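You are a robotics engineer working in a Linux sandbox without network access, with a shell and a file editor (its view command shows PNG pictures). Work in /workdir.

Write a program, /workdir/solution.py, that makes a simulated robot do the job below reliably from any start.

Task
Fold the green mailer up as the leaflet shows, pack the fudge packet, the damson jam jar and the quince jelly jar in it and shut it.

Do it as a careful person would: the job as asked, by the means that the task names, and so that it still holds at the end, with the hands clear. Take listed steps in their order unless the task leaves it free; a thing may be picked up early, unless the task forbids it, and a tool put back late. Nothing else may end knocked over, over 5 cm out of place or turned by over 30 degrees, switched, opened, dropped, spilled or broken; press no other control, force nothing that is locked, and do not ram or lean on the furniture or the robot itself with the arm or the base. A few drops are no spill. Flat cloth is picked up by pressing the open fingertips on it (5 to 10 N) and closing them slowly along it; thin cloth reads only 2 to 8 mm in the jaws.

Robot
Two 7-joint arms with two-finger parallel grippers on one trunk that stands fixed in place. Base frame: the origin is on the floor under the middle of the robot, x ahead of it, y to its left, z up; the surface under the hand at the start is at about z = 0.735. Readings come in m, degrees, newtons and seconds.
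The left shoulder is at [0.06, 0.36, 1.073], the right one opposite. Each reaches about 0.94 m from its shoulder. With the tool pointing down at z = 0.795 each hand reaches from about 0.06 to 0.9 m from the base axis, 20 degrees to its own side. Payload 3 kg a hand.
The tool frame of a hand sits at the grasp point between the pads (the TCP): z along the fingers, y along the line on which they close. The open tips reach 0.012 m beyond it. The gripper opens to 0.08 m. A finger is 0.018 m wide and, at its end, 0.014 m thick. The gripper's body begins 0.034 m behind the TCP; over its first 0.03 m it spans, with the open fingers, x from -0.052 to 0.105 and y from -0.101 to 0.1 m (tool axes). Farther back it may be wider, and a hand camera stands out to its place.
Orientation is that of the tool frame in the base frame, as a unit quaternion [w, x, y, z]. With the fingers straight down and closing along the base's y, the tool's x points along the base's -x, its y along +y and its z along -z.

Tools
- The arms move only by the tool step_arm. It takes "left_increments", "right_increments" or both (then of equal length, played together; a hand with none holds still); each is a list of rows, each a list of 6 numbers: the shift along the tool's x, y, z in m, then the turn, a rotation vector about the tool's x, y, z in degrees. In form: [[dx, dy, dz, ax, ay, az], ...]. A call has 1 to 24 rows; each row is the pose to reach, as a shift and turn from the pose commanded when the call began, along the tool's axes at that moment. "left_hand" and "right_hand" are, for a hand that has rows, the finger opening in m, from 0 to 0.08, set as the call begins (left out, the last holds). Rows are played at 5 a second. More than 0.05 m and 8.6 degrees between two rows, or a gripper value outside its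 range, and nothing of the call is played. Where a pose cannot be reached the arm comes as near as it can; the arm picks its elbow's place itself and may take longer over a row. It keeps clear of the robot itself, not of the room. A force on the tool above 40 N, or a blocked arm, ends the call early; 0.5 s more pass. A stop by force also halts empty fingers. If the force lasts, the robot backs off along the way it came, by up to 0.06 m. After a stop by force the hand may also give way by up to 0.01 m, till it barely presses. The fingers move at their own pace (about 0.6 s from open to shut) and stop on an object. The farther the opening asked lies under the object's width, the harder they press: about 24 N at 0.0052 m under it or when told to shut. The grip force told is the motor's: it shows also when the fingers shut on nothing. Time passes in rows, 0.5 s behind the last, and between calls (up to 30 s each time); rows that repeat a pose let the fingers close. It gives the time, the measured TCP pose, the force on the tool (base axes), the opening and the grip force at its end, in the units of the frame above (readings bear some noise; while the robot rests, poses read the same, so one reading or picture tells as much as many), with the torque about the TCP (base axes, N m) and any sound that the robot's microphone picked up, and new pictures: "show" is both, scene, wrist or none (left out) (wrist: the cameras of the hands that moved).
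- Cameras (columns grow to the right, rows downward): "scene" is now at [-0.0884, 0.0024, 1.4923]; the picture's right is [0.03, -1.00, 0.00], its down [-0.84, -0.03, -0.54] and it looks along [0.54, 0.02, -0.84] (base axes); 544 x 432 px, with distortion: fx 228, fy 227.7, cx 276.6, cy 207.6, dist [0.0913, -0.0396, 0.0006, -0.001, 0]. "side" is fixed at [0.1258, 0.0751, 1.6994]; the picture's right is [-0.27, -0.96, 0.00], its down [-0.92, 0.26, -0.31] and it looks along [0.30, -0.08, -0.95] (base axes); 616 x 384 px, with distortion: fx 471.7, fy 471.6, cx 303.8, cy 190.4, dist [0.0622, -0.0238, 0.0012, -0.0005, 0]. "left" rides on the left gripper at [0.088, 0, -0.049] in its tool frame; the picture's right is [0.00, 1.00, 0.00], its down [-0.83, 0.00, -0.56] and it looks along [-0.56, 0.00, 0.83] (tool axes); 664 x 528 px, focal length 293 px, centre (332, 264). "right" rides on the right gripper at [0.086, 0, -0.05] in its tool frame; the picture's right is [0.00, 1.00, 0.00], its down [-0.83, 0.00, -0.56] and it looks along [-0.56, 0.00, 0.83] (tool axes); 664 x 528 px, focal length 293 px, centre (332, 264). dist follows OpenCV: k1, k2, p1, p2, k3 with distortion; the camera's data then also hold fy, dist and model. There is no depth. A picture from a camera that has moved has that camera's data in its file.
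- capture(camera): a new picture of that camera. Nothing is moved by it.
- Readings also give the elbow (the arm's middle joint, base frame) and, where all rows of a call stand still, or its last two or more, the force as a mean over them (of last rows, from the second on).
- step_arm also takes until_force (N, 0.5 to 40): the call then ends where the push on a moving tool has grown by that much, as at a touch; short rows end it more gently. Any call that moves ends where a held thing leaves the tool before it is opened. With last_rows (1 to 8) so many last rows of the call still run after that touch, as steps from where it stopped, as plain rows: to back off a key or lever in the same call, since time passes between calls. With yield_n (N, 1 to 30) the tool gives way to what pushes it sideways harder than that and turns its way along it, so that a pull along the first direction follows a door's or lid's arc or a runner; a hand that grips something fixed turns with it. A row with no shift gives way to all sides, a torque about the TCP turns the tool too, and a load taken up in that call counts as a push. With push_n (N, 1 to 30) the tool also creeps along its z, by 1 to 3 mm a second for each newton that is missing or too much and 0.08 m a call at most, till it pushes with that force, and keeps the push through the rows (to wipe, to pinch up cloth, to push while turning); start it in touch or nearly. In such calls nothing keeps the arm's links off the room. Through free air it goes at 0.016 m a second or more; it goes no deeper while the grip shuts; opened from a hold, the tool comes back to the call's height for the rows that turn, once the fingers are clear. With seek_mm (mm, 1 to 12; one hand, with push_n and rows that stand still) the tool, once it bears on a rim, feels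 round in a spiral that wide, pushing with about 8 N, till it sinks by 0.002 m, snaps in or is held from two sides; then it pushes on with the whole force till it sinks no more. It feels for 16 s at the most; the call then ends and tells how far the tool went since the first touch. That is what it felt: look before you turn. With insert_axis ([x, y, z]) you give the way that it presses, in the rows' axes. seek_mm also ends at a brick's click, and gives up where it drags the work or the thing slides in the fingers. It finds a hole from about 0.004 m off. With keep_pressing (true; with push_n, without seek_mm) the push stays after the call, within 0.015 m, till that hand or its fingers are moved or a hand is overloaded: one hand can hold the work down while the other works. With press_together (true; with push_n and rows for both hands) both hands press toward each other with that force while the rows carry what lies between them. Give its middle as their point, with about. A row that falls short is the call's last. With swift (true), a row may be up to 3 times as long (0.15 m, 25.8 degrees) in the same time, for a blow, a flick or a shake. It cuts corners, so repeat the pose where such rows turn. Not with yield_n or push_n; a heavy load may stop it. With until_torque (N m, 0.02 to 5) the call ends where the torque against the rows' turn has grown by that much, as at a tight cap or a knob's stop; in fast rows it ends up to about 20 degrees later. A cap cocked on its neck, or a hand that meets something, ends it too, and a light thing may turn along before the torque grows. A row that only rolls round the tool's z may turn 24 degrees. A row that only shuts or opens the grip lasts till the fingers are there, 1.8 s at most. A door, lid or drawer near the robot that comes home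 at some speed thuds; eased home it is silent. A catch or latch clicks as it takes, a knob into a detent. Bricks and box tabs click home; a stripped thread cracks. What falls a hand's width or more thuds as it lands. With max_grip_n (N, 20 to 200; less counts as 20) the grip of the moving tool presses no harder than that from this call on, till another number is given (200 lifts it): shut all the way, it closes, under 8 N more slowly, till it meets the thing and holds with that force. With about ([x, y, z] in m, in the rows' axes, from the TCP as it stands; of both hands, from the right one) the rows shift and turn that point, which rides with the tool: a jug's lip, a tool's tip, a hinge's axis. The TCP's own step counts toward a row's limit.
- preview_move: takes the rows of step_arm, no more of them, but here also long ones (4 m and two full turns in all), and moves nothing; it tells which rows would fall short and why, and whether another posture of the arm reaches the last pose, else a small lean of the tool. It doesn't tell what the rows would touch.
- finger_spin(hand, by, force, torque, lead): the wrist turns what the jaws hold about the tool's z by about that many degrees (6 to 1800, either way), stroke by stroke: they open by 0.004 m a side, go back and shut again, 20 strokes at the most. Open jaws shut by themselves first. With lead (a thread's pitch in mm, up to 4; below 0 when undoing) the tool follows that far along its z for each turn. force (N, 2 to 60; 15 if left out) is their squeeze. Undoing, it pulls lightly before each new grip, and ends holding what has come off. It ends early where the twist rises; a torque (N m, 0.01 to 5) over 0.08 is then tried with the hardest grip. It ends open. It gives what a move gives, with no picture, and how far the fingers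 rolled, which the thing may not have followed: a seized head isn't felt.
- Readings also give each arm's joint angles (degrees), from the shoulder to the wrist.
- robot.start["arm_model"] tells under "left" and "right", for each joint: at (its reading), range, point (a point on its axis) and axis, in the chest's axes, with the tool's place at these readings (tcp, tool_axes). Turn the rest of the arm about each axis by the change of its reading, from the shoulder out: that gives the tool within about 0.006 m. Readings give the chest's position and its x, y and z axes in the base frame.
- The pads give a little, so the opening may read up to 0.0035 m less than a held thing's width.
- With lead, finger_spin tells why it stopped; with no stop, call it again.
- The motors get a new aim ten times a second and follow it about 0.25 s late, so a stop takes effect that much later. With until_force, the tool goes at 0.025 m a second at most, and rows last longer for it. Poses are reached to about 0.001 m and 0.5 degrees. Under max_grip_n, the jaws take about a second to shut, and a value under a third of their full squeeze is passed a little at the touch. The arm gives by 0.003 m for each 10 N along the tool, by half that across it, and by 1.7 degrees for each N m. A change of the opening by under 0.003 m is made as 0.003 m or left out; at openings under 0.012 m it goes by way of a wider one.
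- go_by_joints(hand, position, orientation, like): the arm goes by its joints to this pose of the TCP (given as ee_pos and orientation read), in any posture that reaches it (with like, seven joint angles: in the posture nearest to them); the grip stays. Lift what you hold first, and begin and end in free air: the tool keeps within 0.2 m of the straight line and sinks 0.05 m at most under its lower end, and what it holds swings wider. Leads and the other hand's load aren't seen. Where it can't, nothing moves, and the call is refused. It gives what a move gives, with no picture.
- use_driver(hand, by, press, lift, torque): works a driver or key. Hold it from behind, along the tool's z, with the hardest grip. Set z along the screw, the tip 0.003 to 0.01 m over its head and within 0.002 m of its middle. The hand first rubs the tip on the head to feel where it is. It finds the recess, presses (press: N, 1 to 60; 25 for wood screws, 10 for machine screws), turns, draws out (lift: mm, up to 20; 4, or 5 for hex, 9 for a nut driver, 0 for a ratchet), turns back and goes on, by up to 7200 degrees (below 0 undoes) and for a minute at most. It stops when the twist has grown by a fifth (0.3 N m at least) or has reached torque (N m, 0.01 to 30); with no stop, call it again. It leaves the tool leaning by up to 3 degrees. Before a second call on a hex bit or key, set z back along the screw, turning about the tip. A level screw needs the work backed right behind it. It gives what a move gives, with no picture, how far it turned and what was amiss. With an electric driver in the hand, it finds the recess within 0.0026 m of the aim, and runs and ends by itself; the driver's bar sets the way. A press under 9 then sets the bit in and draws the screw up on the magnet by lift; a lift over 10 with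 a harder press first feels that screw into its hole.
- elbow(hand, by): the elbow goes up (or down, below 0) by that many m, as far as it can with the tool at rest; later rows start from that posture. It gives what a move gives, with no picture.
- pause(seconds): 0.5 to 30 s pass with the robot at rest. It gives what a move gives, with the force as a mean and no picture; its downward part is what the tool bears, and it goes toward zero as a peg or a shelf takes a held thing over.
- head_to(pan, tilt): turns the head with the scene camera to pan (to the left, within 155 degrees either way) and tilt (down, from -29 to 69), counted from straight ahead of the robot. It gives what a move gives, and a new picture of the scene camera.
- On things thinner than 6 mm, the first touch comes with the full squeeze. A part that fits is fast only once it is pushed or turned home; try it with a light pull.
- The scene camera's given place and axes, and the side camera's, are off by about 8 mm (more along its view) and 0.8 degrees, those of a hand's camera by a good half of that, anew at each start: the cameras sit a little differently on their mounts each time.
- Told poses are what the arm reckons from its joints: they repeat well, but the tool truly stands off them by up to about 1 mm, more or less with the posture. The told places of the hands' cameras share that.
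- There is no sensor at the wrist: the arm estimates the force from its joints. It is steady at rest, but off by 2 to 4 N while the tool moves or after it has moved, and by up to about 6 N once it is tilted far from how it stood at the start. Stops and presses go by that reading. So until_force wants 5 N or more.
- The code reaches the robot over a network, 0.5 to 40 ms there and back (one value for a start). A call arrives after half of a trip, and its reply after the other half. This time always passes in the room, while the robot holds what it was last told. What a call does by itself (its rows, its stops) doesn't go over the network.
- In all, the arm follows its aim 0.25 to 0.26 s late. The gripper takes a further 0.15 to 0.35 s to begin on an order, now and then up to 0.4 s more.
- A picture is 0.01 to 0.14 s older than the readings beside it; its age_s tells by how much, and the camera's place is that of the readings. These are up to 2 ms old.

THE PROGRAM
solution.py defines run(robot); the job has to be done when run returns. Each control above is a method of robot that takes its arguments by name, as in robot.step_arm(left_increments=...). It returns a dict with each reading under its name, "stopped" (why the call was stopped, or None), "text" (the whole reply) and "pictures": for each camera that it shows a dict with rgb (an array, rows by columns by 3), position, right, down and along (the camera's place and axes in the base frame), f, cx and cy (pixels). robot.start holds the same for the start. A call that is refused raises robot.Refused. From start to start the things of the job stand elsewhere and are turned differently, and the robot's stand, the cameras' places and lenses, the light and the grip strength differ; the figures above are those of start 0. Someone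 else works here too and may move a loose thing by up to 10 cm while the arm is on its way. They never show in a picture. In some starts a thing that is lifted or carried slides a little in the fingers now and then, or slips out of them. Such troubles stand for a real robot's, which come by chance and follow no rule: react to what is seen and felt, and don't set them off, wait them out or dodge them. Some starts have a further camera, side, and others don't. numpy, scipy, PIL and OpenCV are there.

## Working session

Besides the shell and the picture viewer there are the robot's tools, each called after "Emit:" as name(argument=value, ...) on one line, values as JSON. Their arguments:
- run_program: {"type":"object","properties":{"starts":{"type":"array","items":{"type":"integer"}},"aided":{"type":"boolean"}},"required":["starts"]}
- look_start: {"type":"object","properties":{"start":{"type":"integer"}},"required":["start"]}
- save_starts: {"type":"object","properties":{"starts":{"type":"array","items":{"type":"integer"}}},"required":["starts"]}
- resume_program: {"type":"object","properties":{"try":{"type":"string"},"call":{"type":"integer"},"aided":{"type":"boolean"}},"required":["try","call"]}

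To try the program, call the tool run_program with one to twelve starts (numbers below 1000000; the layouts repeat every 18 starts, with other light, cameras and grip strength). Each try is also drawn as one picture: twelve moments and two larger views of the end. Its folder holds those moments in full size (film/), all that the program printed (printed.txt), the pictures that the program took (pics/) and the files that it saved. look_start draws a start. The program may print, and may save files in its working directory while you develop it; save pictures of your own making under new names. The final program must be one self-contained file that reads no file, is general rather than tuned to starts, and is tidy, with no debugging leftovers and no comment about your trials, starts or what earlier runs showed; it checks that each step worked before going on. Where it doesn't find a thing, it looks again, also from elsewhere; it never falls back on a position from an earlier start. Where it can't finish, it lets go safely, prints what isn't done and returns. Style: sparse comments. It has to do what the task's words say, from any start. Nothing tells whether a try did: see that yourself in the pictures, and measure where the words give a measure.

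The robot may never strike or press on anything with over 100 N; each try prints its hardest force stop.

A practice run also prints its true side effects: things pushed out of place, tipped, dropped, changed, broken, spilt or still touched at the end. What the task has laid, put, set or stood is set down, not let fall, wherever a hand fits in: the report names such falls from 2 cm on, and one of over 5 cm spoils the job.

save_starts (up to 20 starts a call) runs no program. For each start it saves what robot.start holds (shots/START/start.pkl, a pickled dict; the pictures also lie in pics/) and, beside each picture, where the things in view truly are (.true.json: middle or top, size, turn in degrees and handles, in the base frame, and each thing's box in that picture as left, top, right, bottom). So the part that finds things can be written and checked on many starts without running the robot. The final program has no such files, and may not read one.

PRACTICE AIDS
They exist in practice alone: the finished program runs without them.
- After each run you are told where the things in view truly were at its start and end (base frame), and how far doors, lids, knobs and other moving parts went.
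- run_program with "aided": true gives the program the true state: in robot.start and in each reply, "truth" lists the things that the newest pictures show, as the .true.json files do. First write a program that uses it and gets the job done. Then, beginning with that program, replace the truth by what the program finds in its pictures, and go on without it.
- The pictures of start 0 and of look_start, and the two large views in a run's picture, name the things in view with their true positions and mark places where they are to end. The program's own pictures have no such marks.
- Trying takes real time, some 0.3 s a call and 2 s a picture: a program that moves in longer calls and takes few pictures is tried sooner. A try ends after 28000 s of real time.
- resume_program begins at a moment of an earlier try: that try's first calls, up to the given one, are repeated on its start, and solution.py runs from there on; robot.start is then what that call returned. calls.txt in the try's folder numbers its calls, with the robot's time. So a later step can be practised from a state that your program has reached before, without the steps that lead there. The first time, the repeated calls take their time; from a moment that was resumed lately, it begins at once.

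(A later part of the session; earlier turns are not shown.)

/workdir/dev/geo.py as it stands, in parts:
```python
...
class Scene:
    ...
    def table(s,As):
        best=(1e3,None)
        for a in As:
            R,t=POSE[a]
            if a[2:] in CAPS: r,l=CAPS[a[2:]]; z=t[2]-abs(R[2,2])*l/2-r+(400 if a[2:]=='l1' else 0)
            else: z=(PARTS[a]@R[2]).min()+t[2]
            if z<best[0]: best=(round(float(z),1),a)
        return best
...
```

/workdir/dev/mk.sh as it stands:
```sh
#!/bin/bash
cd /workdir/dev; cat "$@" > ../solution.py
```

```bash
cd /workdir/dev; for f in e5.py e6.py e7.py; do echo "### $f"; head -c 1800 $f; done; cd ../runs; for d in 01[5-9]* 02[0-6]*; do echo "## $d $(ls $d | tr '\n' ' ' | cut -c1-80) $(wc -l < $d/calls.txt)"; done; cut -c1-150 029*/calls.txt | sed -n '60,116p' | cut -c1-110 | head -5
```

```text
### e5.py
def run(robot):
    b=Bot(robot); b.frame()
    T=lambda f:b.o(rx(f)@DOWN)
    op=.062; yc=-112-3+op*500
    b.go(right=[(b.w(30,yc,150),T(0.7)),(b.w(30,yc,18),None)],left=[((.45,.35,1.0),DOWN)],rh=op)
    b.go(right=[(b.w(30,yc,8),None)],ds=.0005,until_force=5,tag='touch')
    b.go(right=[b.cmd['right']]*8,push_n=15,keep_pressing=True,tag='press'); print(b.last['right_moment'])
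    for op in (.059,.056,.053,.050):
        b.go(right=[b.cmd['right']]*4,rh=op,push_n=15,keep_pressing=True,max_grip_n=20);print(b.last['right_opening'],b.last['right_moment'],b.last['right_grip_force'],end=' '); brief(b,'right','front wall')
        if b.last['right_grip_force']>9: break
    p0,R0=b.cmd['right']; piv=b.w(30,yc+b.last['right_opening']*500+14,3)
    def P(a):
        Q=b.M@rx(-a)@b.M.T
        return piv+Q@(p0-piv),Q@R0
    for a0,a1 in((1,2),(3,4),(5,6),(7,10),(11,15),(16,20),(21,28),(29,35)):
        b.go(right=[P(a) for a in range(a0,a1+1)],push_n=15,keep_pressing=True);print(b.last['right_opening'],b.last['right_moment'],b.last['right_grip_force'],end=' '); brief(b,'right','front wall')
    b.sync('right');p,R=b.cmd['right'];b.go(right=[(p-R[:,2]*.012,R)],ds=.002,rh=op); brief(b,'right','front wall')
    b.go(right=[b.cmd['right']]*3,rh=.08); b.off('right',.05); brief(b,'right','front wall')
### e6.py
def run(robot):
    b=Bot(robot); b.cap('side'); b.cap('left'); b.frame()
    D=rz(90)@DOWN
    R=b.o(rx(-25)@D)
    b.go(right=[(b.w(-20,290,60),R),(b.w(-20,290,-8),R)],tag='under'); b.sync('right')
    b.go(right=[(b.w(-20,274,-8),R)],tag='under')
    for dz in (4,6,8,10,12,14,17,20,25,30,40):
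        b.go(right=[(b.w(-20,274-max(0,dz-4)*.6,-8+dz),R)]*3,ds=.002); print(dz,(1000*b.M.T@(b.pose('right')[0]-b.cmd['right'][0])).round(1),end=' ');brief(b,'right','tuck flap','lid')
    b.go(right=[(b.w(-20,295,30),R)],ds=.004); brief(b,'right','tuck flap','lid')
    b.note(robot.pause(seconds=10));brief(b,'right','tuck flap','lid')
### e7.py
def run(robot):
    b=Bot(robot); b.frame()
    D=rz(-90)@DOWN
    b.go(left=[(b.w(30,30,150),b.o(rx(-25)@D))],right=[(b.w(30,-125,150),b.o(D)),(b.w(30,-125,17),None)],lh=0.0,rh=0)
    b.hold('left',30,35,None,.0,25,z=6); b.say('hold',['left'])
    b.go(right=[(b.w(30,-125,8),None)],ds=.0005,until_force=5,tag='table')
    z0=b.loc('right')[2]-12.3
    def at(R,E,x,y,z): return (b.w(x,y,z+z0)-b.o(R)@A(E)/1000,b.o(R))
    Ex=(9,0,12.3) if (D@A([1,0,0]))[1]>0 else (-9,0,12.3)
    Ey=(0,14,12.3)
    Ec=(Ex[0],14,12.3)
    V=[('fast',D,Ex,0,0,3),('corot',D,Ex,1,0,1),('over',rx(-12)@D,Ex,0,0,1),('ramp',rx(5)@D,Ex,0,1.6,1),('corner',rz(45)@D,None,0,0,1),('outer',DOWN,Ey,0,0,1)]
    for name,R,E,co,h,st in V:
        if E is None: E=max([(sx*9,sy*14,12.3) for sx in(1,-1) for sy in(1,-1)],key=lambda e:(R@A(e))[1])
        b.go(right=[at(R,E,30,-120,15),at(R,E,30,-116,h+1)]); b.sync('right')
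        b.go(right=[at(R,E,30,-113,h-.5),at(R,E,30,-108,h-1)],ds=.001)
        out=[name,'start',(b.M.T@(b.pose('right')[0]+b.pose('right')[1]@A(E)/1000-b.c)*1000).round(1),(b.M.T@b.F('right')).round(1)]
        for a0,a1 in((0,3),(3,6),(6,9),(9,15)):
            b.go(right=[at(rx(-a*co)@R,E,30,-49-59*cs(a),h-1+63*sn(a)) for a in np.arange(a0+st,a1+.1,st)])
            f=b.M.T@b.F('right'); out+=[a1,f[1:].round(1)]
            if f[1]>-2.5: break
        print(*out); brief(b,'left','front wall')
        b.go(right=[at(R,E,30,-125,20)],ds=.004); brief(b,'left','front wall')
## 015_start8 calls.txt film film.png pics printed.txt solution.py  32
## 016_start8 calls.txt film film.png pics printed.txt solution.py  34
## 017_start13 calls.txt film film.png pics printed.txt solution.py  43
## 018_start13 calls.txt film film.png pics printed.txt solution.py  87
## 019_start13 calls.txt film film.png pics printed.txt solution.py  2
## 020_start13 calls.txt film film.png pics printed.txt solution.py  40
## 021_start13 calls.txt film film.png pics printed.txt solution.py  49
## 022_start13 calls.txt film film.png pics printed.txt solution.py  71
## 023_start13 calls.txt film film.png pics printed.txt solution.py  121
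## 024_start13 calls.txt film film.png pics printed.txt solution.py  97
## 025_start13 calls.txt film film.png pics printed.txt solution.py  109
## 026_start13 calls.txt film film.png pics printed.txt solution.py  143
60 76.0 s step_arm
61 76.0 s capture
62 77.7 s step_arm
63 77.7 s capture
64 81.2 s step_arm
```

```bash
cd /workdir/runs; for d in 02[0-5]*; do echo "## $d"; grep -v -e "^  MSG" -e " p=\[" $d/printed.txt | cut -c1-130 | tail -12; done
```

```text
## 020_start13
   30 [-106.1   28.7] [-15.2   1.8] 27.2 0
Traceback (most recent call last):
  File "solution.py", line 112, in run
    b.go(right=[at(rx(-a*co)@R,E,-30,-49-(63-pre)*cs(a),h-2.5+(63-pre)*sn(a)) for a in np.arange(a0+st,a1+.1,st)])
    ~~~~^^^^^^^^^^^^^^^^^^^^^^^^^^^^^^^^^^^^^^^^^^^^^^^^^^^^^^^^^^^^^^^^^^^^^^^^^^^^^^^^^^^^^^^^^^^^^^^^^^^^^^^^^^
  File "solution.py", line 53, in go
    raise RuntimeError('short row')
RuntimeError: short row
## 021_start13
[ 0.507 -0.045  0.735]
[ -26.93359186 -105.15370478   46.7       ] 29.6
released 9.9
5s 9.9
## 022_start13
30 32.8 [  0.2 -10.8   1.7]
45 48.3 [ -1.4 -12.6   7.1]
60 65.0 [-1.7 -5.7  3.3]
released 32.6
90 96.5 [-1.7 -4.   0.8]
released 58.7
105 112.2 [-1.3 -3.5  0.5]
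released 68.5
120 127.1 [-0.5 -4.8  0.4]
released 65.5
135 134.7 [ -2.1 -11.7   7.3]
released 71.1
## 023_start13
71.1
after 20 s 71.0
120 118.2 [-0.3 -2.9  1. ] at 90 88.8 released 71.0 10 s 71.0
120 119.1 [-0.3 -1.2 -0.4] dwell 118.9 [-0.3 -1.7 -0.2] at 90 89.5 released 71.1 10 s 71.1
120 119.2 [-0.4 -2.7  1.7] at 90 91.0 released 71.1 10 s 71.1
100 100.0 [-0.3 -1.2  0.3] dwell 100.0 [-0.3 -1.9  0.4] at 90 90.4 released 71.1 10 s 71.1
128 124.8 [ 0.3 -3.2 -0.3] dwell 124.9 [ 0.2 -2.9  0.4] at 90 91.1 released 69.9 10 s 69.9
## 024_start13
grasped front=70.3 | base [1. 1. 2.] 87.0 0 
ear back front=69.0 feL=-17.3 | base [-2. -4.  2.] 90.0 0 
rel front=70.3 feL=-5.6 | base [0. 0. 2.] 87.0 0 
ear in front=69.9 feL=122.3 | base [1. 1. 2.] 87.0 0 
rel front=70.0 feL=62.3 | base [1. 0. 2.] 87.0 0 
STOP stopped in row 9 (right hand): the arm was blocked (forearm on something outside); the commanded pose is now the measure
lifted front=62.4 feL=62.2 | base [-0.  1. 39.] 87.0 8 
## 025_start13
under front=63.3 feL=62.2 outL=-9.4 topL=17.9 inL=22.3 | base [ 9. -3. 33.] 87.0 10 
down front=70.0 feL=62.2 beL=1.4 outL=6.7 topL=11.6 inL=15.5 | base [3. 1. 2.] 86.0 0 
   front=70.0 feL=62.2 beL=1.4 outL=36.2 topL=13.4 inL=16.7 | base [2. 1. 1.] 86.0 0 
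   front=69.9 feL=75.6 beL=1.4 outL=59.4 topL=12.0 inL=15.1 | base [2. 1. 2.] 86.0 0 
   front=70.0 feL=90.2 beL=1.4 outL=90.5 topL=12.1 inL=14.7 | base [2. 1. 1.] 86.0 0 
   front=70.0 feL=96.6 beL=1.4 outL=92.5 topL=30.0 inL=23.0 | base [2. 1. 1.] 86.0 0 
   front=70.0 feL=89.2 beL=1.4 outL=89.5 topL=61.9 inL=22.4 | base [1. 1. 1.] 86.0 0 
```

```bash
cd /workdir/runs; for d in 024* 025* 026*; do echo "## $d"; sed -n '/^def run/,$p' $d/solution.py; done; grep " p=\[" 025*/printed.txt | cut -c1-140
```

```text
## 024_start13
def run(robot):
    b=Bot(robot); b.note(robot.capture(camera='left')); b.frame()
    b.by('right',[0,-10,60]); b.go('right',[([-150,-90,150],None)])
    b.off('left',120)
    def wall(a,x=65,lean=20,h=45,up=0):
        R=rx(90-a)@hand(0,0,lean); return on('front',{'front':a},x,-49-h)+[0,0,up],R
    b.go('left',[wall(71,h=110)],op=30); b.go('left',[wall(71)],ds=10); b.grip('left',0); b.by('left',[0,0,-3],ds=1); b.say('grasp','left'); b.look('grasped','left')
    ang={'front':71}; R=rx(19)@hand(180,180,15)
    def ear(a,side=-1,gap=0): return press(R,'feL',{**ang,'feL':a},-87.5-32,-49-30,side,gap)
    p=ear(0,1,5)[0]; b.go('right',[(p+[0,0,70],R),(p,R)])
    b.go('right',[ear(a,1) for a in np.arange(0,-41,-5)],ds=4); b.say('back','right'); b.look('ear back','right')
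    b.go('right',[ear(0,1,5)],ds=5); b.look('rel','right'); b.by('right',[0,0,70])
    p=ear(-35,-1,5)[0]; b.go('right',[(p+[0,0,70],R),(p,R)])
    b.go('right',[ear(a) for a in np.arange(-35,126,5)]); b.say('in','right'); b.look('ear in','right')
    b.go('right',[ear(a) for a in np.arange(125,39,-5)]); b.look('rel','right'); b.by('right',[0,0,80])
    R=hand(270,180,40)
    b.go('left',[wall(71,up=45)],ds=10); b.go('right',[(A([-260,-20,90]),R)]); b.look('lifted','right','side')
    b.say('x','left','right')
## 025_start13
def run(robot):
    b=Bot(robot); b.c=A([.508,-.045,.735]); b.M=rz(87)
    def wall(a,x=65,lean=20,h=45,up=0):
        R=rx(90-a)@hand(0,0,lean); return on('front',{'front':a},x,-49-h)+[0,0,up],R
    def tip(R,x,y,z): return A([x,y,z])-R@A([0,0,TIP]),R
    R=hand(90,180,35)
    b.jump('right',*tip(R,-240,0,110),[-5,25,10,140,75,35,-35]); b.say('j','right')
    b.go('right',[tip(R,-240,0,30),tip(R,-215,0,28)],ds=15); b.say('under','right'); b.look('under','right')
    b.go('left',[wall(71,up=-4)],ds=5); b.say('down','left'); b.look('down','right')
    def side(o,t,l,x=-200): return press(hand(90,180,l),'inL',dict(outL=o,topL=t,inL=t),x,0)
    for P in ([side(25,8,35,-208),side(40,12,35,-204)],[side(50,13,35),side(60,14,35)],[side(70,14,30),side(80,15,25),side(90,15,20)],[side(90,22,15),side(90,30,10)],[side(90,38,8),side(90,45,5,-197)]):
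        b.go('right',P,ds=4,da=3); b.say('s','right'); b.look('  ','right')
## 026_start13
def run(robot):
    b=Bot(robot); b.c=A([.507,-.044,.735]); b.M=rz(86.5)
    def wall(a,x=65,lean=20,h=45,up=0):
        R=rx(90-a)@hand(0,0,lean); return on('front',{'front':a},x,-49-h)+[0,0,up],R
    R=hand(90)
    b.go('right',[([-68,0,87],R)],ds=8,op=52); b.look('open','right')
    for op,z in((52,50),(40,37),(28,27),(17,23),(11,23),(0,23)):
        b.go('right',[([min(-93.5+op/2,0) if op>11 else -87.3,0,z+TIP],R)]*3,ds=5,op=op); b.say('p','right'); b.look('  ','right')
    b.grip('right',30); b.look('let go','right')
    b.grip('right',0)
    for a in(76,82,88,92):
        b.go('left',[wall(a,up=-2)],ds=2,da=2); b.say('w','left'); b.look('  ','right')
    b.grip('right',30); b.look('let go','right'); b.grip('left',50); b.look('let go','right')
    b.by('left',[0,0,80]); b.by('right',[0,0,80]); b.go('right',[([-40,-80,160],hand(90,270,20))]); b.look('end','right','left')
j r p=[-247.3    0.5  119.5] err=[0. 0. 0.] F=[ 0.1 -1.6  0.6] o=0.0 q=[ -8   9   9 145  59  40 -48]
under r p=[-2.245e+02  1.000e-01  3.810e+01] err=[-2.5  0.1  0. ] F=[-6.1  2.   0.9] o=0.0 q=[ -7  24  13 140  70  32 -59]
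down l p=[ 64.5 -65.3  44.2] err=[-0.5 -1.7  4.2] F=[ 5.8  1.  10. ] o=2.9 q=[-23  67  57 101 -35  50 -46]
s r p=[-183.    -0.4   90.6] err=[ 0.1 -0.4  0.9] F=[-0.1 -0.7 -0.4] o=0.0 q=[ -4  16  15 143  68  33 -49]
s r p=[-145.4   -0.6  112.1] err=[ 0.5 -0.6  0.5] F=[-1.2 -1.2  0.4] o=0.0 q=[ -1  13  17 142  68  32 -43]
s r p=[-82.5  -0.4 123.1] err=[ 0.2 -0.4  1.1] F=[-2.9 -0.5 -0.4] o=0.0 q=[ 13  13  14 140  41  22  -9]
s r p=[-58.6   0.3 108.6] err=[-0.   0.3  0.9] F=[-1.6  0.3  1.4] o=0.0 q=[ 24  16   5 138  19  22  15]
s r p=[-50.6  -0.7  85.5] err=[ 0.1 -0.7  1.1] F=[-0.4 -0.7  1.8] o=0.0 q=[ 31  21   0 135  11  22  24]
```

```bash
cd /workdir/dev; cat > a_base.py <<'E'
import numpy as np
import cv2
from scipy.optimize import least_squares
from scipy.spatial.transform import Rotation

TIP = 12.3
DOWN = np.diag([-1.0, 1.0, -1.0])
HANDS = ('left', 'right')
SIGN = {'left': 1, 'right': -1}


class Trouble(Exception):
    """A step did not come out as planned."""


def vec(*a):
    return np.array(a, float)


def cs(a):
    return np.cos(np.radians(a))


def sn(a):
    return np.sin(np.radians(a))


def wrap(a, period=360):
    return (a + period / 2) % period - period / 2


def turn(axis, a):
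    x, y, z = axis
    k = np.array([[0, -z, y], [z, 0, -x], [-y, x, 0.0]])
    return np.eye(3) + sn(a) * k + (1 - cs(a)) * k @ k


def rx(a):
    return turn((1, 0, 0), a)


def ry(a):
    return turn((0, 1, 0), a)


def rz(a):
    return turn((0, 0, 1), a)


def hand(camera, toward=0, lean=0):
    """Fingers down, camera at one azimuth, the wrist leaning toward another."""
    return turn((-sn(toward), cs(toward), 0), lean) @ rz(camera - 180) @ DOWN


def at(R, point, x=0, y=0):
    """The pose that puts the point x, y of the fingertips' end face there."""
    return np.asarray(point, float) - R @ vec(x, y, TIP), R


def shifted(pose, *d):
    return pose[0] + vec(*d), pose[1]


# The mailer's own frame, in mm: x along the base, y toward the lid.
HINGES = {'front': ('base', (0, -49), (-1, 0)), 'back': ('base', (0, 49), (1, 0)),
          'lid': ('back', (0, 112), (1, 0)), 'flap': ('lid', (0, 206.6), (1, 0))}
for _end, _s in (('L', -1), ('R', 1)):
    for _name, _parent, _x in (('fear', 'front', 87.4), ('bear', 'back', 87.4), ('out', 'base', 90.8),
                               ('top', 'out' + _end, 153.8), ('in', 'top' + _end, 160.6), ('wing', 'lid', 79.6)):
        HINGES[_name + _end] = (_parent, (_s * _x, 0), (0, -_s))


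def panel(name, folds):
    if name == 'base':
        return np.eye(3), vec(0, 0, 1.5)
    parent, point, axis = HINGES[name]
    R, t = panel(parent, folds)
    Q, point = turn((*axis, 0), folds.get(name, 0)), vec(*point, 0)
    return R @ Q, t + R @ (point - Q @ point)


def on(name, folds, x, y, z=0):
    """Where a point of the flat blank is once the card is folded."""
    R, t = panel(name, folds)
    return R @ vec(x, y, z) + t


def against(R, name, folds, x, y, face=-1, gap=0):
    """The pose in which the shut fingertips touch a panel's outer (-1) or inner face."""
    normal = panel(name, folds)[0][:, 2] * face
    off = 1.5 + gap + 9 * abs(normal @ R[:, 0]) + 14 * abs(normal @ R[:, 1])
    return at(R, on(name, folds, x, y) + normal * off)


class Rig:
    """The two arms, moved in mm in a frame that lies on the table."""

    def __init__(self, robot):
        self.robot, self.now = robot, robot.start
        self.origin, self.axes = vec(0, 0, 735), np.eye(3)
        self.goal = {h: self.measured(h) for h in HANDS}
        self.load = {}

    def call(self, name, **kw):
        reply = getattr(self.robot, name)(**kw)
        if 'left_ee_pos' in reply:
            self.now = reply
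        return reply

    def frame(self, x=0, y=0, yaw=0):
        self.origin, self.axes = vec(x, y, self.origin[2]), rz(yaw)

    def measured(self, h):
        w, x, y, z = self.now[h + '_orientation']
        return 1000 * vec(*self.now[h + '_ee_pos']), Rotation.from_quat([x, y, z, w]).as_matrix()

    def local(self, pose):
        return self.axes.T @ (pose[0] - self.origin), self.axes.T @ pose[1]

    def world(self, pose):
        return self.origin + self.axes @ pose[0], self.axes @ pose[1]

    def pose(self, h):
        return self.local(self.measured(h))

    def aim(self, h):
        return self.local(self.goal[h])

    def force(self, h):
        return self.axes.T @ vec(*self.now[h + '_wrist_force'])

    def opening(self, h):
        return 1000 * self.now[h + '_opening']

    def rows(self, paths, step, swing):
        """Cuts paths with equally many poses into rows that are played together."""
        rows, last = {h: [] for h in paths}, dict(self.goal)
        for poses in zip(*paths.values()):
            ends = {h: self.world(p) for h, p in zip(paths, poses)}
            spin = {h: Rotation.from_matrix(last[h][1].T @ R).as_rotvec() for h, (_, R) in ends.items()}
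            n = max(max(np.linalg.norm(ends[h][0] - last[h][0]) / step, np.degrees(np.linalg.norm(spin[h])) / swing)
                    for h in ends)
            n = max(1, int(np.ceil(n - 1e-6)))
            for h, (p, _) in ends.items():
                p0, R0 = last[h]
                rows[h] += [(p0 + (p - p0) * i / n, R0 @ Rotation.from_rotvec(spin[h] * i / n).as_matrix())
                            for i in range(1, n + 1)]
            last.update(ends)
        return rows

    def move(self, paths, step=40, swing=8, jaws=None, **kw):
        """Follows the paths; returns why it was stopped, if it was."""
        rows = self.rows(paths, step, swing)
        self.heard = ''
        for first in range(0, len(rows[next(iter(paths))]), 24):
            args = dict(kw)
            for h in paths:
                p0, R0 = self.goal[h]
                args[h + '_increments'] = [
                    [*map(float, R0.T @ (p - p0) / 1000), *map(float, Rotation.from_matrix(R0.T @ R).as_rotvec(degrees=True))]
                    for p, R in rows[h][first:first + 24]]
                if first == 0 and jaws and jaws.get(h) is not None:
                    args[h + '_hand'] = jaws[h] / 1000
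            reply = self.call('step_arm', **args)
            self.heard += reply['text']
            for h in paths:
                self.goal[h] = rows[h][first:first + 24][-1]
            short = 'as far as the arm can' in reply['text']
            if short or reply['stopped']:
                trace(self, reply)
                for h in paths:
                    self.goal[h] = self.measured(h)
                if short:
                    raise Trouble('a pose is out of reach')
                if 'as was asked' not in reply['stopped'] and 'left the tool' not in reply['stopped']:
                    raise Trouble('the arm met something')
                return reply['stopped']
        return None

    def go(self, h, *poses, step=40, swing=8, jaws=None, **kw):
        return self.move({h: poses}, step, swing, {h: jaws}, **kw)

    def by(self, h, *d, **kw):
        return self.go(h, shifted(self.aim(h), *d), **kw)

    def grip(self, h, jaws, rows=4, **kw):
        return self.go(h, *[self.aim(h)] * rows, jaws=jaws, **kw)

    def jump(self, h, pose, like):
        p, R = self.world(pose)
        x, y, z, w = map(float, Rotation.from_matrix(R).as_quat())
        self.call('go_by_joints', hand=h, position=[*map(float, p / 1000)], orientation=[w, x, y, z], like=like)
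        self.goal[h] = self.measured(h)

    def travel(self, h, pose, height, jaws=None, step=40):
        """Up to that height, across, and down to the pose."""
        p0, R0 = self.aim(h)
        p, R = pose
        up, over = vec(*p0[:2], max(height, p0[2])), vec(*p[:2], max(height, p[2]))
        via = [((up + over) / 2, self.axes.T @ DOWN)] if np.trace(R0.T @ R) < 0 else []
        self.go(h, (up, R0), *via, (over, R), jaws=jaws)
        if over[2] > p[2]:
            self.go(h, pose, step=step)
E
cat > z_dbg.py <<'E'

TRUE={'base':'green mailer','front':'front wall','back':'back wall','lid':'lid','flap':'tuck flap'}
for n,w in(('L','left'),('R','right')):
    for k,v in(('fear','front ear'),('bear','back ear'),('out','outer wall'),('top','wall top'),('in','inner wall'),('wing','lid wing')): TRUE[k+n]=w+' '+v
MID={'base':(0,0),'front':(0,-80),'back':(0,80.6),'lid':(0,159.4)}
for n,s in(('L',-1),('R',1)):
    for k,v in(('fear',(108.8,-79)),('bear',(108.8,79)),('out',(122.4,0)),('top',(157.3,0)),('in',(191.3,0)),('wing',(102.5,159.1))): MID[k+n]=(s*v[0],v[1])
TH={}
def trace(rig,reply):
    if 'as was asked' in (reply['stopped'] or ''): return
    ex=[l for l in reply['text'].split('\n') if not l.startswith(('time','left_','right_','chest','head','left joints','right joints','stops so','truth'))]
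    print('  MSG',' | '.join(ex)[:260]); say(rig,'  ',*HANDS)
def say(rig,tag,*hs):
    for h in hs: print(f"{tag} {h[0]} p={rig.pose(h)[0].round().astype(int)} F={rig.force(h).round().astype(int)} o={rig.opening(h):.0f} q={np.round(rig.now[h+'_joint angles']).astype(int)}".replace('  ',' '))
def truth(rig,*cams):
    new={}
    for c in cams or ('scene',):
        for x in rig.call('capture',camera=c).get('truth') or (): new[x['name'].replace('green mailer ','')]=x
    TH.update(new)
    folds={k:TH[v]['now'] for k,v in TRUE.items() if 'now' in TH.get(v,{})}
    def fresh(k): return k=='base' or (TRUE[k] in new and fresh(HINGES[k][0]))
    ks=[k for k in MID if TRUE[k] in new and fresh(k)]
    m=TH.get('green mailer')
    if len(ks)<2: return (m['centre'][0]*1000,m['centre'][1]*1000,m['yaw']),folds,new
    P=np.array([on(k,folds,*MID[k])[:2] for k in ks]); Q=np.array([new[TRUE[k]]['centre'][:2] for k in ks])*1000
    a=(P-P.mean(0))@[1,1j]; b=(Q-Q.mean(0))@[1,1j]; yaw=np.degrees(np.angle((b*a.conj()).sum()))
    return (*(Q.mean(0)-rz(yaw)[:2,:2]@P.mean(0)),yaw),folds,new
def look(rig,tag,*cams,only=None):
    pose,folds,new=truth(rig,*cams); m=TH['green mailer']
    d=rig.axes.T@(vec(*pose[:2],735)-rig.origin)
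    print(tag,' '.join(f"{k}={v:.0f}{'?'*(TRUE[k] not in new)}" for k,v in folds.items() if abs(v)>2.5 and (only is None or k in only.split())),f"|{d[0]:.0f},{d[1]:.0f},{wrap(pose[2]-np.degrees(np.arctan2(rig.axes[1,0],rig.axes[0,0]))):.1f}",f"t{m['tilt']}"*(m['tilt']>0))
    return pose,folds
def see(rig,*cams):
    pose,folds,_=truth(rig,*cams); rig.frame(*pose); return pose,folds
E
cat > b_flat.py <<'E'


def rest_pose(h):
    return vec(400, 330 * SIGN[h], 735 + 270), DOWN


def rest(rig, *hands):
    paths = {}
    for h in hands:
        p, R = rig.aim(h)
        paths[h] = [(vec(*p[:2], max(p[2], 240)), R), rig.local(rest_pose(h))]
    rig.move(paths)


def slide_blank(rig, target):
    """Two fingertips turn and slide the flat blank, stroke by stroke."""
    hub = vec(0, 40, 0)
    for _ in range(8):
        (x, y, yaw), _ = see(rig)
        left = wrap(target[2] - yaw)
        if abs(left) < 3 and np.hypot(target[0] - x, target[1] - y) < 10:
            return
        a = left / max(1, np.ceil(abs(left) / 60))
        rig.frame()
        start, end = vec(x, y, 0) + rz(yaw) @ hub, vec(*target[:2], 0) + rz(target[2]) @ hub

        def poses(t, z):
            line = a * (t - .5)
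            return {h: at(hand(180 + line, line + 90 * SIGN[h], 15),
                          start + (end - start) * t + rz(line) @ vec(0, 115 * SIGN[h], z), y=14 * SIGN[h]) for h in HANDS}

        def play(*marks, **kw):
            rig.move({h: [poses(*m)[h] for m in marks] for h in HANDS}, **kw)

        play((0, 120), (0, 12), jaws=dict.fromkeys(HANDS, 0))
        play((0, -1), step=3)
        say(rig,'press',*HANDS)
        play(*[(t, -1) for t in np.linspace(0, 1, 13)], step=10)
        play((1, 10), (1, 120))
        rest(rig, *HANDS)
        look(rig,'slid')
    raise Trouble('the blank did not slide into place')


def hold_down(rig, h, point, toward, camera_up, force=25, jaws=50, height=150):
    """Presses two fingertips on flat card, with the wrist leaning out of the way."""
    R, x = (hand(toward + 180, toward, 45), -9) if camera_up else (hand(toward, toward, 20), 9)
    rig.travel(h, at(R, (*point, 15), x), height, jaws)
    rig.go(h, at(R, (*point, 3 - force / 2.4), x), step=2)


def lift_edge(rig, h, name, hinge, edge, x, preload, top):
    """Pushes a fingertip against a flat panel's edge and swings it up about the hinge."""
    s = np.sign(edge - hinge)
    R, r = hand(90 * s), abs(edge - hinge) - preload
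    rig.travel(h, at(R, (x, edge + 10 * s, 8), -9), 150, 0)
    rig.go(h, at(R, (x, edge + 4 * s, 1), -9), at(R, (x, edge + s, -1), -9), at(R, (x, edge - preload * s, -3.8), -9), step=1)
    say(rig,'edge',h)
    rig.go(h, *[at(rx(s * a) @ R, (x, hinge + s * r * cs(a), r * sn(a) - 3.3), -9) for a in np.arange(0, top + .1, 60 / r)])
    say(rig,'arc',h)


def fold_front(rig):
    hold_down(rig, 'left', (-20, 30), 90, True, 28)
    say(rig,'hold','left')
    lift_edge(rig, 'right', 'front', -49, -112, 25, 5, 25)
    look(rig,'lifted','right')
    R = hand(-90, -90, 12)
    rig.go('right', at(R, (25, -102, 22), -9), step=2, swing=3)
    look(rig,'ramp','right')
    rig.go('right', *[at(R, on('front', {'front': a}, 25, -94, -1.5), -9) for a in range(30, 136, 5)], step=4)
    say(rig,'bent','right'); look(rig,'bent','right')
    rig.go('right', *[at(R, on('front', {'front': a}, 25, -94, -1.5), -9) for a in range(135, 49, -5)])
    rig.by('left', 0, 0, 30, step=5)
    rest(rig, *HANDS)


def raise_lid(rig):
    hold_down(rig, 'right', (0, -25), -90, False, 22)
    say(rig,'hold','right')
    lift_edge(rig, 'left', 'flap', 49, 263, 0, 3, 15)
    look(rig,'lifted','left')
    R = hand(90, 90, 15)
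    rig.go('left', at(R, (0, 253, 52), -9), step=2, swing=3)
    look(rig,'ramp','left')
    rig.go('left', *[at(R, on('back', {'back': a}, 0, 243, -1.5), -9) for a in range(18, 85, 3)], step=8)
    say(rig,'bent','left'); look(rig,'bent','left')
    rig.go('left', *[at(R, on('back', {'back': a}, 0, 243, -1.5), -9) for a in range(84, 25, -4)])
    rig.by('left', 0, 40, 0)
    rig.by('right', 0, 0, 30, step=5)
    rest(rig, *HANDS)
E
cat > m1.py <<'E'
def park(rig,h,p,yaw,z,to):
    R=hand(180+yaw); rig.travel(h,(vec(*p,z),R),150,75); rig.grip(h,0,5); rig.travel(h,(vec(*to,z+.5),DOWN),90,step=15); rig.grip(h,70); rig.by(h,0,0,100)
def run(robot):
    rig=Rig(robot); rest(rig,*HANDS); truth(rig)
    J=sorted([vec(*TH[k]['centre'][:2])*1000 for k in('damson jam jar','quince jelly jar')],key=lambda p:p[0])
    park(rig,'left',J[0],0,24,(380,470)); park(rig,'left',J[1],0,24,(500,470))
    f=TH['fudge packet']; park(rig,'right',vec(*f['centre'][:2])*1000,wrap(f['yaw'],180),15,(420,-440))
    rest(rig,*HANDS)
    slide_blank(rig,(480,-60,0)); see(rig)
    fold_front(rig); look(rig,'front'); see(rig)
    raise_lid(rig); look(rig,'lid')
E
./mk.sh a_base.py z_dbg.py b_flat.py m1.py
```

```text
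(no output)
```

Emit:
run_program(starts=[4], aided=true)

```text
start 4: the program crashed; ended at 76 s after 41 calls; force stops 1, the hardest at 40 N; side effects: treat fudge broken; treat box is still touched; picture: runs/042_start4/film.png
truly, at the start (base frame, m): green mailer middle [0.458, 0.042, 0.736], turned 40.0 degrees; fudge packet middle [0.344, -0.242, 0.744], turned 117.0 degrees; green mailer inside top [0.455, 0.046, 0.738], turned 40.0 degrees; damson jam jar middle [0.414, 0.286, 0.755], turned -87.0 degrees; quince jelly jar middle [0.563, 0.285, 0.755], turned -8.0 degrees; green mailer left front ear middle [0.424, -0.088, 0.736], turned to -0.0 degrees (shut 90.0, open 0.0); green mailer left outer wall middle [0.363, -0.036, 0.736], turned to -0.0 degrees (shut 90.0, open 0.0); green mailer left wall top middle [0.336, -0.058, 0.736], turned to -0.0 degrees (shut 90.0, open 0.0); green mailer left inner wall middle [0.31, -0.079, 0.736], turned to -0.0 degrees (shut 90.0, open 0.0); green mailer front wall middle [0.509, -0.019, 0.736], turned to 0.0 degrees (shut 90.0, open 0.0); green mailer right inner wall middle [0.605, 0.164, 0.736], turned to -0.0 degrees (shut 90.0, open 0.0); green mailer left back ear middle [0.324, 0.034, 0.736], turned to 0.0 degrees (shut 90.0, open 0.0); green mailer right wall top middle [0.579, 0.143, 0.736], turned to -0.0 degrees (shut 90.0, open 0.0); green mailer right lid wing middle [0.435, 0.23, 0.736], turned to 0.0 degrees (shut 90.0, open 0.0); green mailer right back ear middle [0.491, 0.173, 0.736], turned to 0.0 degrees (shut 90.0, open 0.0); green mailer back wall middle [0.406, 0.105, 0.736], turned to -0.0 degrees (shut 90.0, open 0.0)
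truly, at the end (base frame, m): green mailer middle [0.484, -0.056, 0.736], turned 3.0 degrees; fudge packet middle [0.42, -0.44, 0.744], turned -180.0 degrees; green mailer inside top [0.483, -0.052, 0.738], turned 3.0 degrees; damson jam jar middle [0.381, 0.47, 0.755], turned -87.0 degrees; quince jelly jar middle [0.5, 0.47, 0.755], turned -8.0 degrees; green mailer front wall middle [0.487, -0.136, 0.737], turned to 0.6 degrees (shut 90.0, open 0.0); green mailer back wall middle [0.48, 0.024, 0.737], turned to 0.0 degrees (shut 90.0, open 0.0); green mailer right front ear middle [0.596, -0.13, 0.737], turned to 0.0 degrees (shut 90.0, open 0.0); green mailer left back ear middle [0.371, 0.018, 0.737], turned to 0.1 degrees (shut 90.0, open 0.0); green mailer left outer wall middle [0.361, -0.062, 0.737], turned to 0.0 degrees (shut 90.0, open 0.0); green mailer lid middle [0.476, 0.103, 0.737], turned to -0.0 degrees (shut 90.0, open 0.0); green mailer right back ear middle [0.589, 0.028, 0.737], turned to 0.1 degrees (shut 90.0, open 0.0); green mailer left front ear middle [0.378, -0.14, 0.737], turned to 0.0 degrees (shut 90.0, open 0.0); green mailer left wall top middle [0.326, -0.063, 0.737], turned to -0.0 degrees (shut 90.0, open 0.0); green mailer right outer wall middle [0.606, -0.051, 0.737], turned to 0.0 degrees (shut 90.0, open 0.0); green mailer left lid wing middle [0.374, 0.098, 0.737], turned to 0.1 degrees (shut 90.0, open 0.0)
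truly, parts that move: green mailer left front ear turns from 90 (shut) to 0 (open) degrees: -0 at the start, -0 to -0 on the way, 0 at the end; green mailer left outer wall turns from 90 (shut) to 0 (open) degrees: -0 at the start, -0 to -0 on the way, 0 at the end; green mailer left wall top turns from 90 (shut) to 0 (open) degrees: -0 at the start, -0 to -0 on the way, -0 at the end; green mailer left inner wall turns from 90 (shut) to 0 (open) degrees: -0 at the start, -0 to -0 on the way, -0 at the end; green mailer front wall turns from 90 (shut) to 0 (open) degrees: 0 at the start, 0 to 0.6 on the way, 0.6 at the end; green mailer right inner wall turns from 90 (shut) to 0 (open) degrees: -0 at the start, -0 to -0 on the way, -0 at the end; green mailer left back ear turns from 90 (shut) to 0 (open) degrees: 0 at the start, 0 to 0.1 on the way, 0.1 at the end; green mailer right wall top turns from 90 (shut) to 0 (open) degrees: -0 at the start, -0 to -0 on the way, -0 at the end
press l p=[397 172 17] F=[ 0 0 12] o=0 q=[ 17 25 19 144 106  1 -53]
press r p=[467 -26 18] F=[-2 1 9] o=0 q=[ 20 34 18 131 20 14 -5]
slid  |483,-57,2.3 
hold l p=[-20 32 18] F=[-8 5 30] o=50 q=[ 36 36  4 124 109 33 27]
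edge r p=[ 25 -121  12] F=[ -1 -15 14] o=0 q=[ 20 30  2 136 -4 14 -67]
  MSG stopped in row 11 (left hand): the force on the tool passed its limit at 40 N (the readings are from after the stop); the commanded pose is now the measured one
  l p=[-19 33 18] F=[-1 1 5] o=50 q=[ 36 35  4 124 109 33 27]
  r p=[ 25 -118  18] F=[0 1 2] o=0 q=[ 34 30 -10 134 -10 21 -57]
Traceback (most recent call last):
  File "solution.py", line 338, in run
    fold_front(rig); look(rig,'front'); see(rig)
    ~~~~~~~~~~^^^^^
  File "solution.py", line 303, in fold_front
    lift_edge(rig, 'right', 'front', -49, -112, 25, 5, 25)
    ~~~~~~~~~^^^^^^^^^^^^^^^^^^^^^^^^^^^^^^^^^^^^^^^^^^^^^
  File "solution.py", line 296, in lift_edge
    rig.go(h, *[at(rx(s * a) @ R, (x, hinge + s * r * cs(a), r * sn(a) - 3.3), -9) for a in np.arange(0, top + .1, 60 / r)])
    ~~~~~~^^^^^^^^^^^^^^^^^^^^^^^^^^^^^^^^^^^^^^^^^^^^^^^^^^^^^^^^^^^^^^^^^^^^^^^^^^^^^^^^^^^^^^^^^^^^^^^^^^^^^^^^^^^^^^^^^^
  File "solution.py", line 181, in go
    return self.move({h: poses}, step, swing, {h: jaws}, **kw)
           ~~~~~~~~~^^^^^^^^^^^^^^^^^^^^^^^^^^^^^^^^^^^^^^^^^^
  File "solution.py", line 176, in move
    raise Trouble('the arm met something')
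<run_path>.Trouble: the arm met something
```

```bash
cd /workdir/dev; cat >> z_dbg.py <<'E'
COUNT=[0]
_call=Rig.call
def _counted(self,name,**kw):
    COUNT[0]+=1; return _call(self,name,**kw)
Rig.call=_counted
def mark(t): print('@',COUNT[0],t)
E
tail -12 ../runs/042*/calls.txt | tr '\n' ';'
sed -i "s/(-20, 30), 90, True, 28/(-20, 30), 90, True, 22/; s/-112, 25, 5, 25/-112, 25, 4, 25/; s/edge - preload \* s, -3.8/edge - preload * s, -2.5/; s/r \* sn(a) - 3.3/r * sn(a) - 2.3/" b_flat.py
cat > m2.py <<'E'
def run(robot):
    rig=Rig(robot); COUNT[0]=34
    see(rig); mark('front')
    fold_front(rig); look(rig,'front'); see(rig); mark('lid')
    raise_lid(rig); look(rig,'lid')
E
./mk.sh a_base.py z_dbg.py b_flat.py m2.py
```

```text
30 53.1 s step_arm;31 55.8 s step_arm;32 55.8 s capture;33 55.8 s capture;34 55.8 s capture;35 59.5 s step_arm;36 60.7 s step_arm;37 63.6 s step_arm;38 66.7 s step_arm;39 68.1 s step_arm;40 72.8 s step_arm;41 75.6 s step_arm;
```

Emit:
resume_program(try="042_start4", call=34, aided=true)

```text
start 4: the program ran to its end; ended at 150 s after 40 calls; force stops 0; side effects: treat fudge broken; picture: runs/043_start4/film.png
truly, at the start (base frame, m): green mailer middle [0.458, 0.042, 0.736], turned 40.0 degrees; fudge packet middle [0.344, -0.242, 0.744], turned 117.0 degrees; green mailer inside top [0.455, 0.046, 0.738], turned 40.0 degrees; damson jam jar middle [0.414, 0.286, 0.755], turned -87.0 degrees; quince jelly jar middle [0.563, 0.285, 0.755], turned -8.0 degrees; green mailer left front ear middle [0.424, -0.088, 0.736], turned to -0.0 degrees (shut 90.0, open 0.0); green mailer left outer wall middle [0.363, -0.036, 0.736], turned to -0.0 degrees (shut 90.0, open 0.0); green mailer left wall top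 middle [0.336, -0.058, 0.736], turned to -0.0 degrees (shut 90.0, open 0.0); green mailer left inner wall middle [0.31, -0.079, 0.736], turned to -0.0 degrees (shut 90.0, open 0.0); green mailer front wall middle [0.509, -0.019, 0.736], turned to 0.0 degrees (shut 90.0, open 0.0); green mailer right inner wall middle [0.605, 0.164, 0.736], turned to -0.0 degrees (shut 90.0, open 0.0); green mailer left back ear middle [0.324, 0.034, 0.736], turned to 0.0 degrees (shut 90.0, open 0.0); green mailer right wall top middle [0.579, 0.143, 0.736], turned to -0.0 degrees (shut 90.0, open 0.0); green mailer right lid wing middle [0.435, 0.23, 0.736], turned to 0.0 degrees (shut 90.0, open 0.0); green mailer right back ear middle [0.491, 0.173, 0.736], turned to 0.0 degrees (shut 90.0, open 0.0); green mailer back wall middle [0.406, 0.105, 0.736], turned to -0.0 degrees (shut 90.0, open 0.0)
truly, at the end (base frame, m): green mailer middle [0.484, -0.057, 0.736], turned 3.0 degrees; fudge packet middle [0.42, -0.44, 0.744], turned -180.0 degrees; green mailer inside top [0.484, -0.053, 0.738], turned 3.0 degrees; damson jam jar middle [0.381, 0.47, 0.755], turned -87.0 degrees; quince jelly jar middle [0.5, 0.47, 0.755], turned -8.0 degrees; green mailer tuck flap middle [0.473, 0.177, 0.738], turned to 0.8 degrees (shut 90.0, open 0.0); green mailer left front ear middle [0.379, -0.141, 0.737], turned to 0.0 degrees (shut 90.0, open 0.0); green mailer front wall middle [0.488, -0.137, 0.737], turned to 0.4 degrees (shut 90.0, open 0.0); green mailer left lid wing middle [0.375, 0.097, 0.737], turned to 0.1 degrees (shut 90.0, open 0.0); green mailer lid middle [0.477, 0.102, 0.737], turned to 0.4 degrees (shut 90.0, open 0.0); green mailer left outer wall middle [0.362,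 -0.063, 0.737], turned to 0.0 degrees (shut 90.0, open 0.0); green mailer left wall top middle [0.327, -0.064, 0.737], turned to -0.0 degrees (shut 90.0, open 0.0); green mailer right front ear middle [0.596, -0.131, 0.737], turned to 0.0 degrees (shut 90.0, open 0.0); green mailer left inner wall middle [0.293, -0.066, 0.737], turned to -0.0 degrees (shut 90.0, open 0.0); green mailer right lid wing middle [0.579, 0.106, 0.737], turned to 0.0 degrees (shut 90.0, open 0.0); green mailer left back ear middle [0.372, 0.017, 0.737], turned to 0.1 degrees (shut 90.0, open 0.0)
truly, parts that move: green mailer left front ear turns from 90 (shut) to 0 (open) degrees: -0 at the start, -0 to -0 on the way, 0 at the end; green mailer left outer wall turns from 90 (shut) to 0 (open) degrees: -0 at the start, -0 to -0 on the way, 0 at the end; green mailer left wall top turns from 90 (shut) to 0 (open) degrees: -0 at the start, -0 to -0 on the way, -0 at the end; green mailer left inner wall turns from 90 (shut) to 0 (open) degrees: -0 at the start, -0 to -0 on the way, -0 at the end; green mailer front wall turns from 90 (shut) to 0 (open) degrees: 0 at the start, 0 to 0.4 on the way, 0.4 at the end; green mailer right inner wall turns from 90 (shut) to 0 (open) degrees: -0 at the start, -0 to -0 on the way, -0 at the end; green mailer left back ear turns from 90 (shut) to 0 (open) degrees: 0 at the start, 0 to 0.1 on the way, 0.1 at the end; green mailer right wall top turns from 90 (shut) to 0 (open) degrees: -0 at the start, -0 to -0 on the way, -0 at the end
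@ 35 front
hold l p=[-19 32 18] F=[-6 4 25] o=50 q=[ 36 36  3 124 109 33 27]
edge r p=[ 24 -121  12] F=[-1 -9 9] o=0 q=[ 20 30  2 136 -4 14 -67]
arc r p=[ 25 -107  37] F=[ 0 -1 1] o=0 q=[ 48 31 -19 128 -21 36 -44]
lifted  |0,1,0.2 
ramp  |0,1,0.2 
bent r p=[ 25 -30 45] F=[0 1 2] o=0 q=[ 12 29 18 134 10 14 -75]
bent  |0,0,0.2 
front  |0,0,0.1 
@ 54 lid
hold r p=[ 0 -22 17] F=[-2 -1 25] o=50 q=[  7  34  26 135  36  6 -101]
edge l p=[ 1 272 12] F=[-1 10 6] o=0 q=[ 31 26 -7 145 20  9 -82]
arc l p=[ 1 258 68] F=[0 1 0] o=0 q=[ 62 21 -35 143 -2 26 -58]
lifted  |0,-1,0.1 
ramp  |0,-0,0.1 
bent l p=[ 0 83 204] F=[1 0 0] o=0 q=[ 31  6  6 135 22 31 -69]
bent  |0,-0,0.2 
lid  |0,-0,0.2
```

```bash
cd /workdir/runs; for d in 018* 020*; do echo "## $d"; grep -v -e "^  MSG" -e "File" $d/printed.txt | cut -c1-110 | head -48; done; python3 - <<'E'
import cv2,glob
f=sorted(glob.glob('/workdir/runs/043_start4/pics/*right.png'))
print(f)
im=cv2.imread(f[-3]); cv2.imwrite('/tmp/a.png',cv2.resize(im[260:528,182:482],None,fx=3,fy=3,interpolation=cv2.INTER_CUBIC))
E
```

```text
## 018_start13
hold t=8.6 l p=[-1.  66.7 17. ] err=[-0.7 -1.5 -0.4] F=[ 7.   9.8 27.5] o=0.05 q=[ 34  35   9 124 -74  18 109]
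table t=12.2 r p=[ -30.  -124.6   12.5] err=[0. 0. 0.] F=[-1.2 -0.2  1.1] o=0.0 q=[ 18  45   8 104 -12  31  36
slow10 start [-112.9    0.5] [-11.6  -0.7]
   3 [-112.8    3.3] [-11.6  -1.3] 0.0
   5 [-112.5    5.9] [-11.8  -0.9] 0.3
   7 [-112.4    7.9] [-11.6  -0.7] 0.6
   10 [-112.2   12.4] [-12.7   0.3] 1.5
   15 [-111.5   17.5] [-13.4   0.6] 2.8
[-1.3 66.4 17. ] F [ 6.   9.1 27.6] {'front wall': '0.9'} [0.507, -0.044, 0.737] 0
slow20 start [-112.3    1.9] [-17.1   0. ]
   3 [-112.1    5.2] [-18.   0.] 0.9
   5 [-111.9    7.4] [-15.4  -0.8] 0.9
   7 [-111.9    8.9] [-15.7  -0.6] 1.2
   10 [-111.    13.1] [-16.4   0.3] 2.2
   15 [-110.4   18.7] [-17.6   1.5] 4.7
[-1.9 67.1 17. ] F [ 5.2  9.6 27.3] {'front wall': '0.8'} [0.507, -0.045, 0.737] 0
fast start [-112.5    1.5] [-12.8   0. ]
   16 [-110.6   18.3] [-13.4   0. ] 3.0
[-2.1 66.9 17. ] F [ 4.9  9.3 27.7] {'front wall': '0.8'} [0.507, -0.045, 0.737] 0
corot start [-112.5    1.7] [-12.5  -1. ]
   3 [-112.6    4.5] [-13.   -0.6] 0.8
   5 [-112.3    6.9] [-13.9  -0.3] 1.4
   7 [-112.3    8.6] [-13.7  -0.3] 2.4
   10 [-112.2   12.7] [-12.6   0.1] 4.0
   15 [-111.4   18.1] [-16.1   1.2] 6.8
[-2.3 66.8 17. ] F [ 5.   9.3 29.7] {'front wall': '0.6'} [0.507, -0.045, 0.737] 0
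outer start [-1.118e+02 -1.000e-01] [-12.1   1. ]
   3 [-111.4    2.8] [-9.2 -0.4] 0.6
   5 [-111.5    5. ] [-9.2 -0.3] 0.6
   7 [-111.4    7.6] [-11.2   0.2] 0.8
   10 [-111.2   10.6] [-11.6   0. ] 1.8
   15 [-109.2   15.5] [-9.1  0. ] 2.1
[-2.3 66.3 17. ] F [ 4.3  8.7 29.2] {'front wall': '1.0'} [0.507, -0.045, 0.737] 0
pad start [-112.5    2.2] [-13.6  -0.6]
   3 [-112.     4.5] [-13.7  -0.4] 1.0
   5 [-112.2    6.7] [-13.9  -0.4] 1.0
   7 [-112.1    9.2] [-14.3  -0.1] 1.0
   10 [-111.9   12.5] [-13.9   0.4] 1.3
   15 [-111.2   18.4] [-16.3   0.4] 3.0
[-2.5 66.3 17. ] F [ 3.7  8.3 29.1] {'front wall': '0.9'} [0.507, -0.046, 0.737] 0
## 020_start13
hold t=12.7 l p=[-11.4  33.8  16.9] err=[-1.  -2.1 -0.6] F=[ 6.9 10.8 30.3] o=0.05 q=[ 33  38   9 119 -69  19 
table t=16.0 r p=[ -29.2 -124.8   12.9] err=[0. 0. 0.] F=[-0.6 -0.6 -0.4] o=0.0 q=[  10   46   16  104  -22   
slow start [-113.3   -0.4] [-14.3   0.6]
   4 [-113.     3.4] [-14.9  -0.9] 3.5 0
   7 [-113.1    5.8] [-15.4  -1. ] 5.7 0
   10 [-105.9    7.1] [0.1 0.3] 0.6 0
[-11.9  33.9  17. ] F [ 5.2  8.6 27.6] {'front wall': '0.6'} [0.508, -0.044, 0.736] 0
fast start [-113.3   -0.5] [-14.5  -0.3]
   30 [-99.3  26.1] [-0.6 -0.4] 0.7 0
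[-12.1  33.9  16.9] F [ 4.   8.  28.8] {'front wall': '0.7'} [0.508, -0.044, 0.736] 0
corot start [-113.3   -0.5] [-13.9  -0.1]
   4 [-113.1    3.5] [-16.3  -0.8] 4.2 0
   7 [-112.7    5.6] [-16.6  -0.4] 5.9 0
   10 [-112.6    8.9] [-16.    0.4] 8.9 0
   15 [-111.6   13.7] [-15.4   0.5] 13.2 0
   20 [-109.9   18.9] [-14.8   0.5] 17.8 0
   30 [-106.1   28.7] [-15.2   1.8] 27.2 0
Traceback (most recent call last):
RuntimeError: short row
['/workdir/runs/043_start4/pics/056_right.png', '/workdir/runs/043_start4/pics/058_right.png', '/workdir/runs/043_start4/pics/062_right.png']
```

```bash
cd /workdir/dev; cat > m2.py <<'E'
def trial(rig,h,hinge,edge,x,preload,over,co,marks,name):
    s = np.sign(edge - hinge)
    R, r = rx(s*over)@hand(90 * s), abs(edge - hinge) - preload
    rig.travel(h, at(R, (x, edge + 10 * s, 8), -9), 60, 0)
    rig.go(h, at(R, (x, edge + 4 * s, 1), -9), at(R, (x, edge + s, -1), -9), at(R, (x, edge - preload * s, -1.5), -9), step=1)
    out=[f'{preload},{over},{co}: {rig.force(h)[1:].round()}']; a0=0
    for a1 in marks:
        rig.go(h, *[at(rx(s * a*co) @ R, (x, hinge + s * r * cs(a), r * sn(a) - 1.5), -9) for a in np.arange(a0, a1 + .1, 60 / r)[1:]]); a0=a1
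        p,Q=rig.pose(h); c=p+Q@vec(-9,0,TIP); f=truth(rig,h)[1]; e=on(name,f,0,edge,-1.5)
        out.append(f"{a1}:F{rig.force(h)[1]:.0f} slip{c[2]-e[2]:.1f} "+'/'.join(f"{f.get(k,0):.0f}" for k in (('front',) if s<0 else ('back','lid','flap'))))
        if abs(rig.force(h)[1])<2.5: break
    print(*out,sep=' | ')
    rig.by(h,0,15*s,0,step=3)
def run(robot):
    rig=Rig(robot); COUNT[0]=34
    see(rig)
    hold_down(rig, 'left', (-20, 30), 90, True, 22)
    for v in ((4,0,1),(5,3,1),(6,4,.5),(5,8,0)): trial(rig,'right',-49,-112,25,*v,(3,6,9,12,16),'front')
    say(rig,'h','left')
    rig.by('left', 0, 0, 30, step=5); rest(rig, *HANDS); see(rig)
    hold_down(rig, 'right', (0, -25), -90, False, 22)
    for v in ((3,0,1),(3,4,1.5),(4,4,1.5),(3,10,0)): trial(rig,'left',49,263,0,*v,(1.5,3,5,8,12),'flap')
E
./mk.sh a_base.py z_dbg.py b_flat.py m2.py
```

```text
(no output)
```

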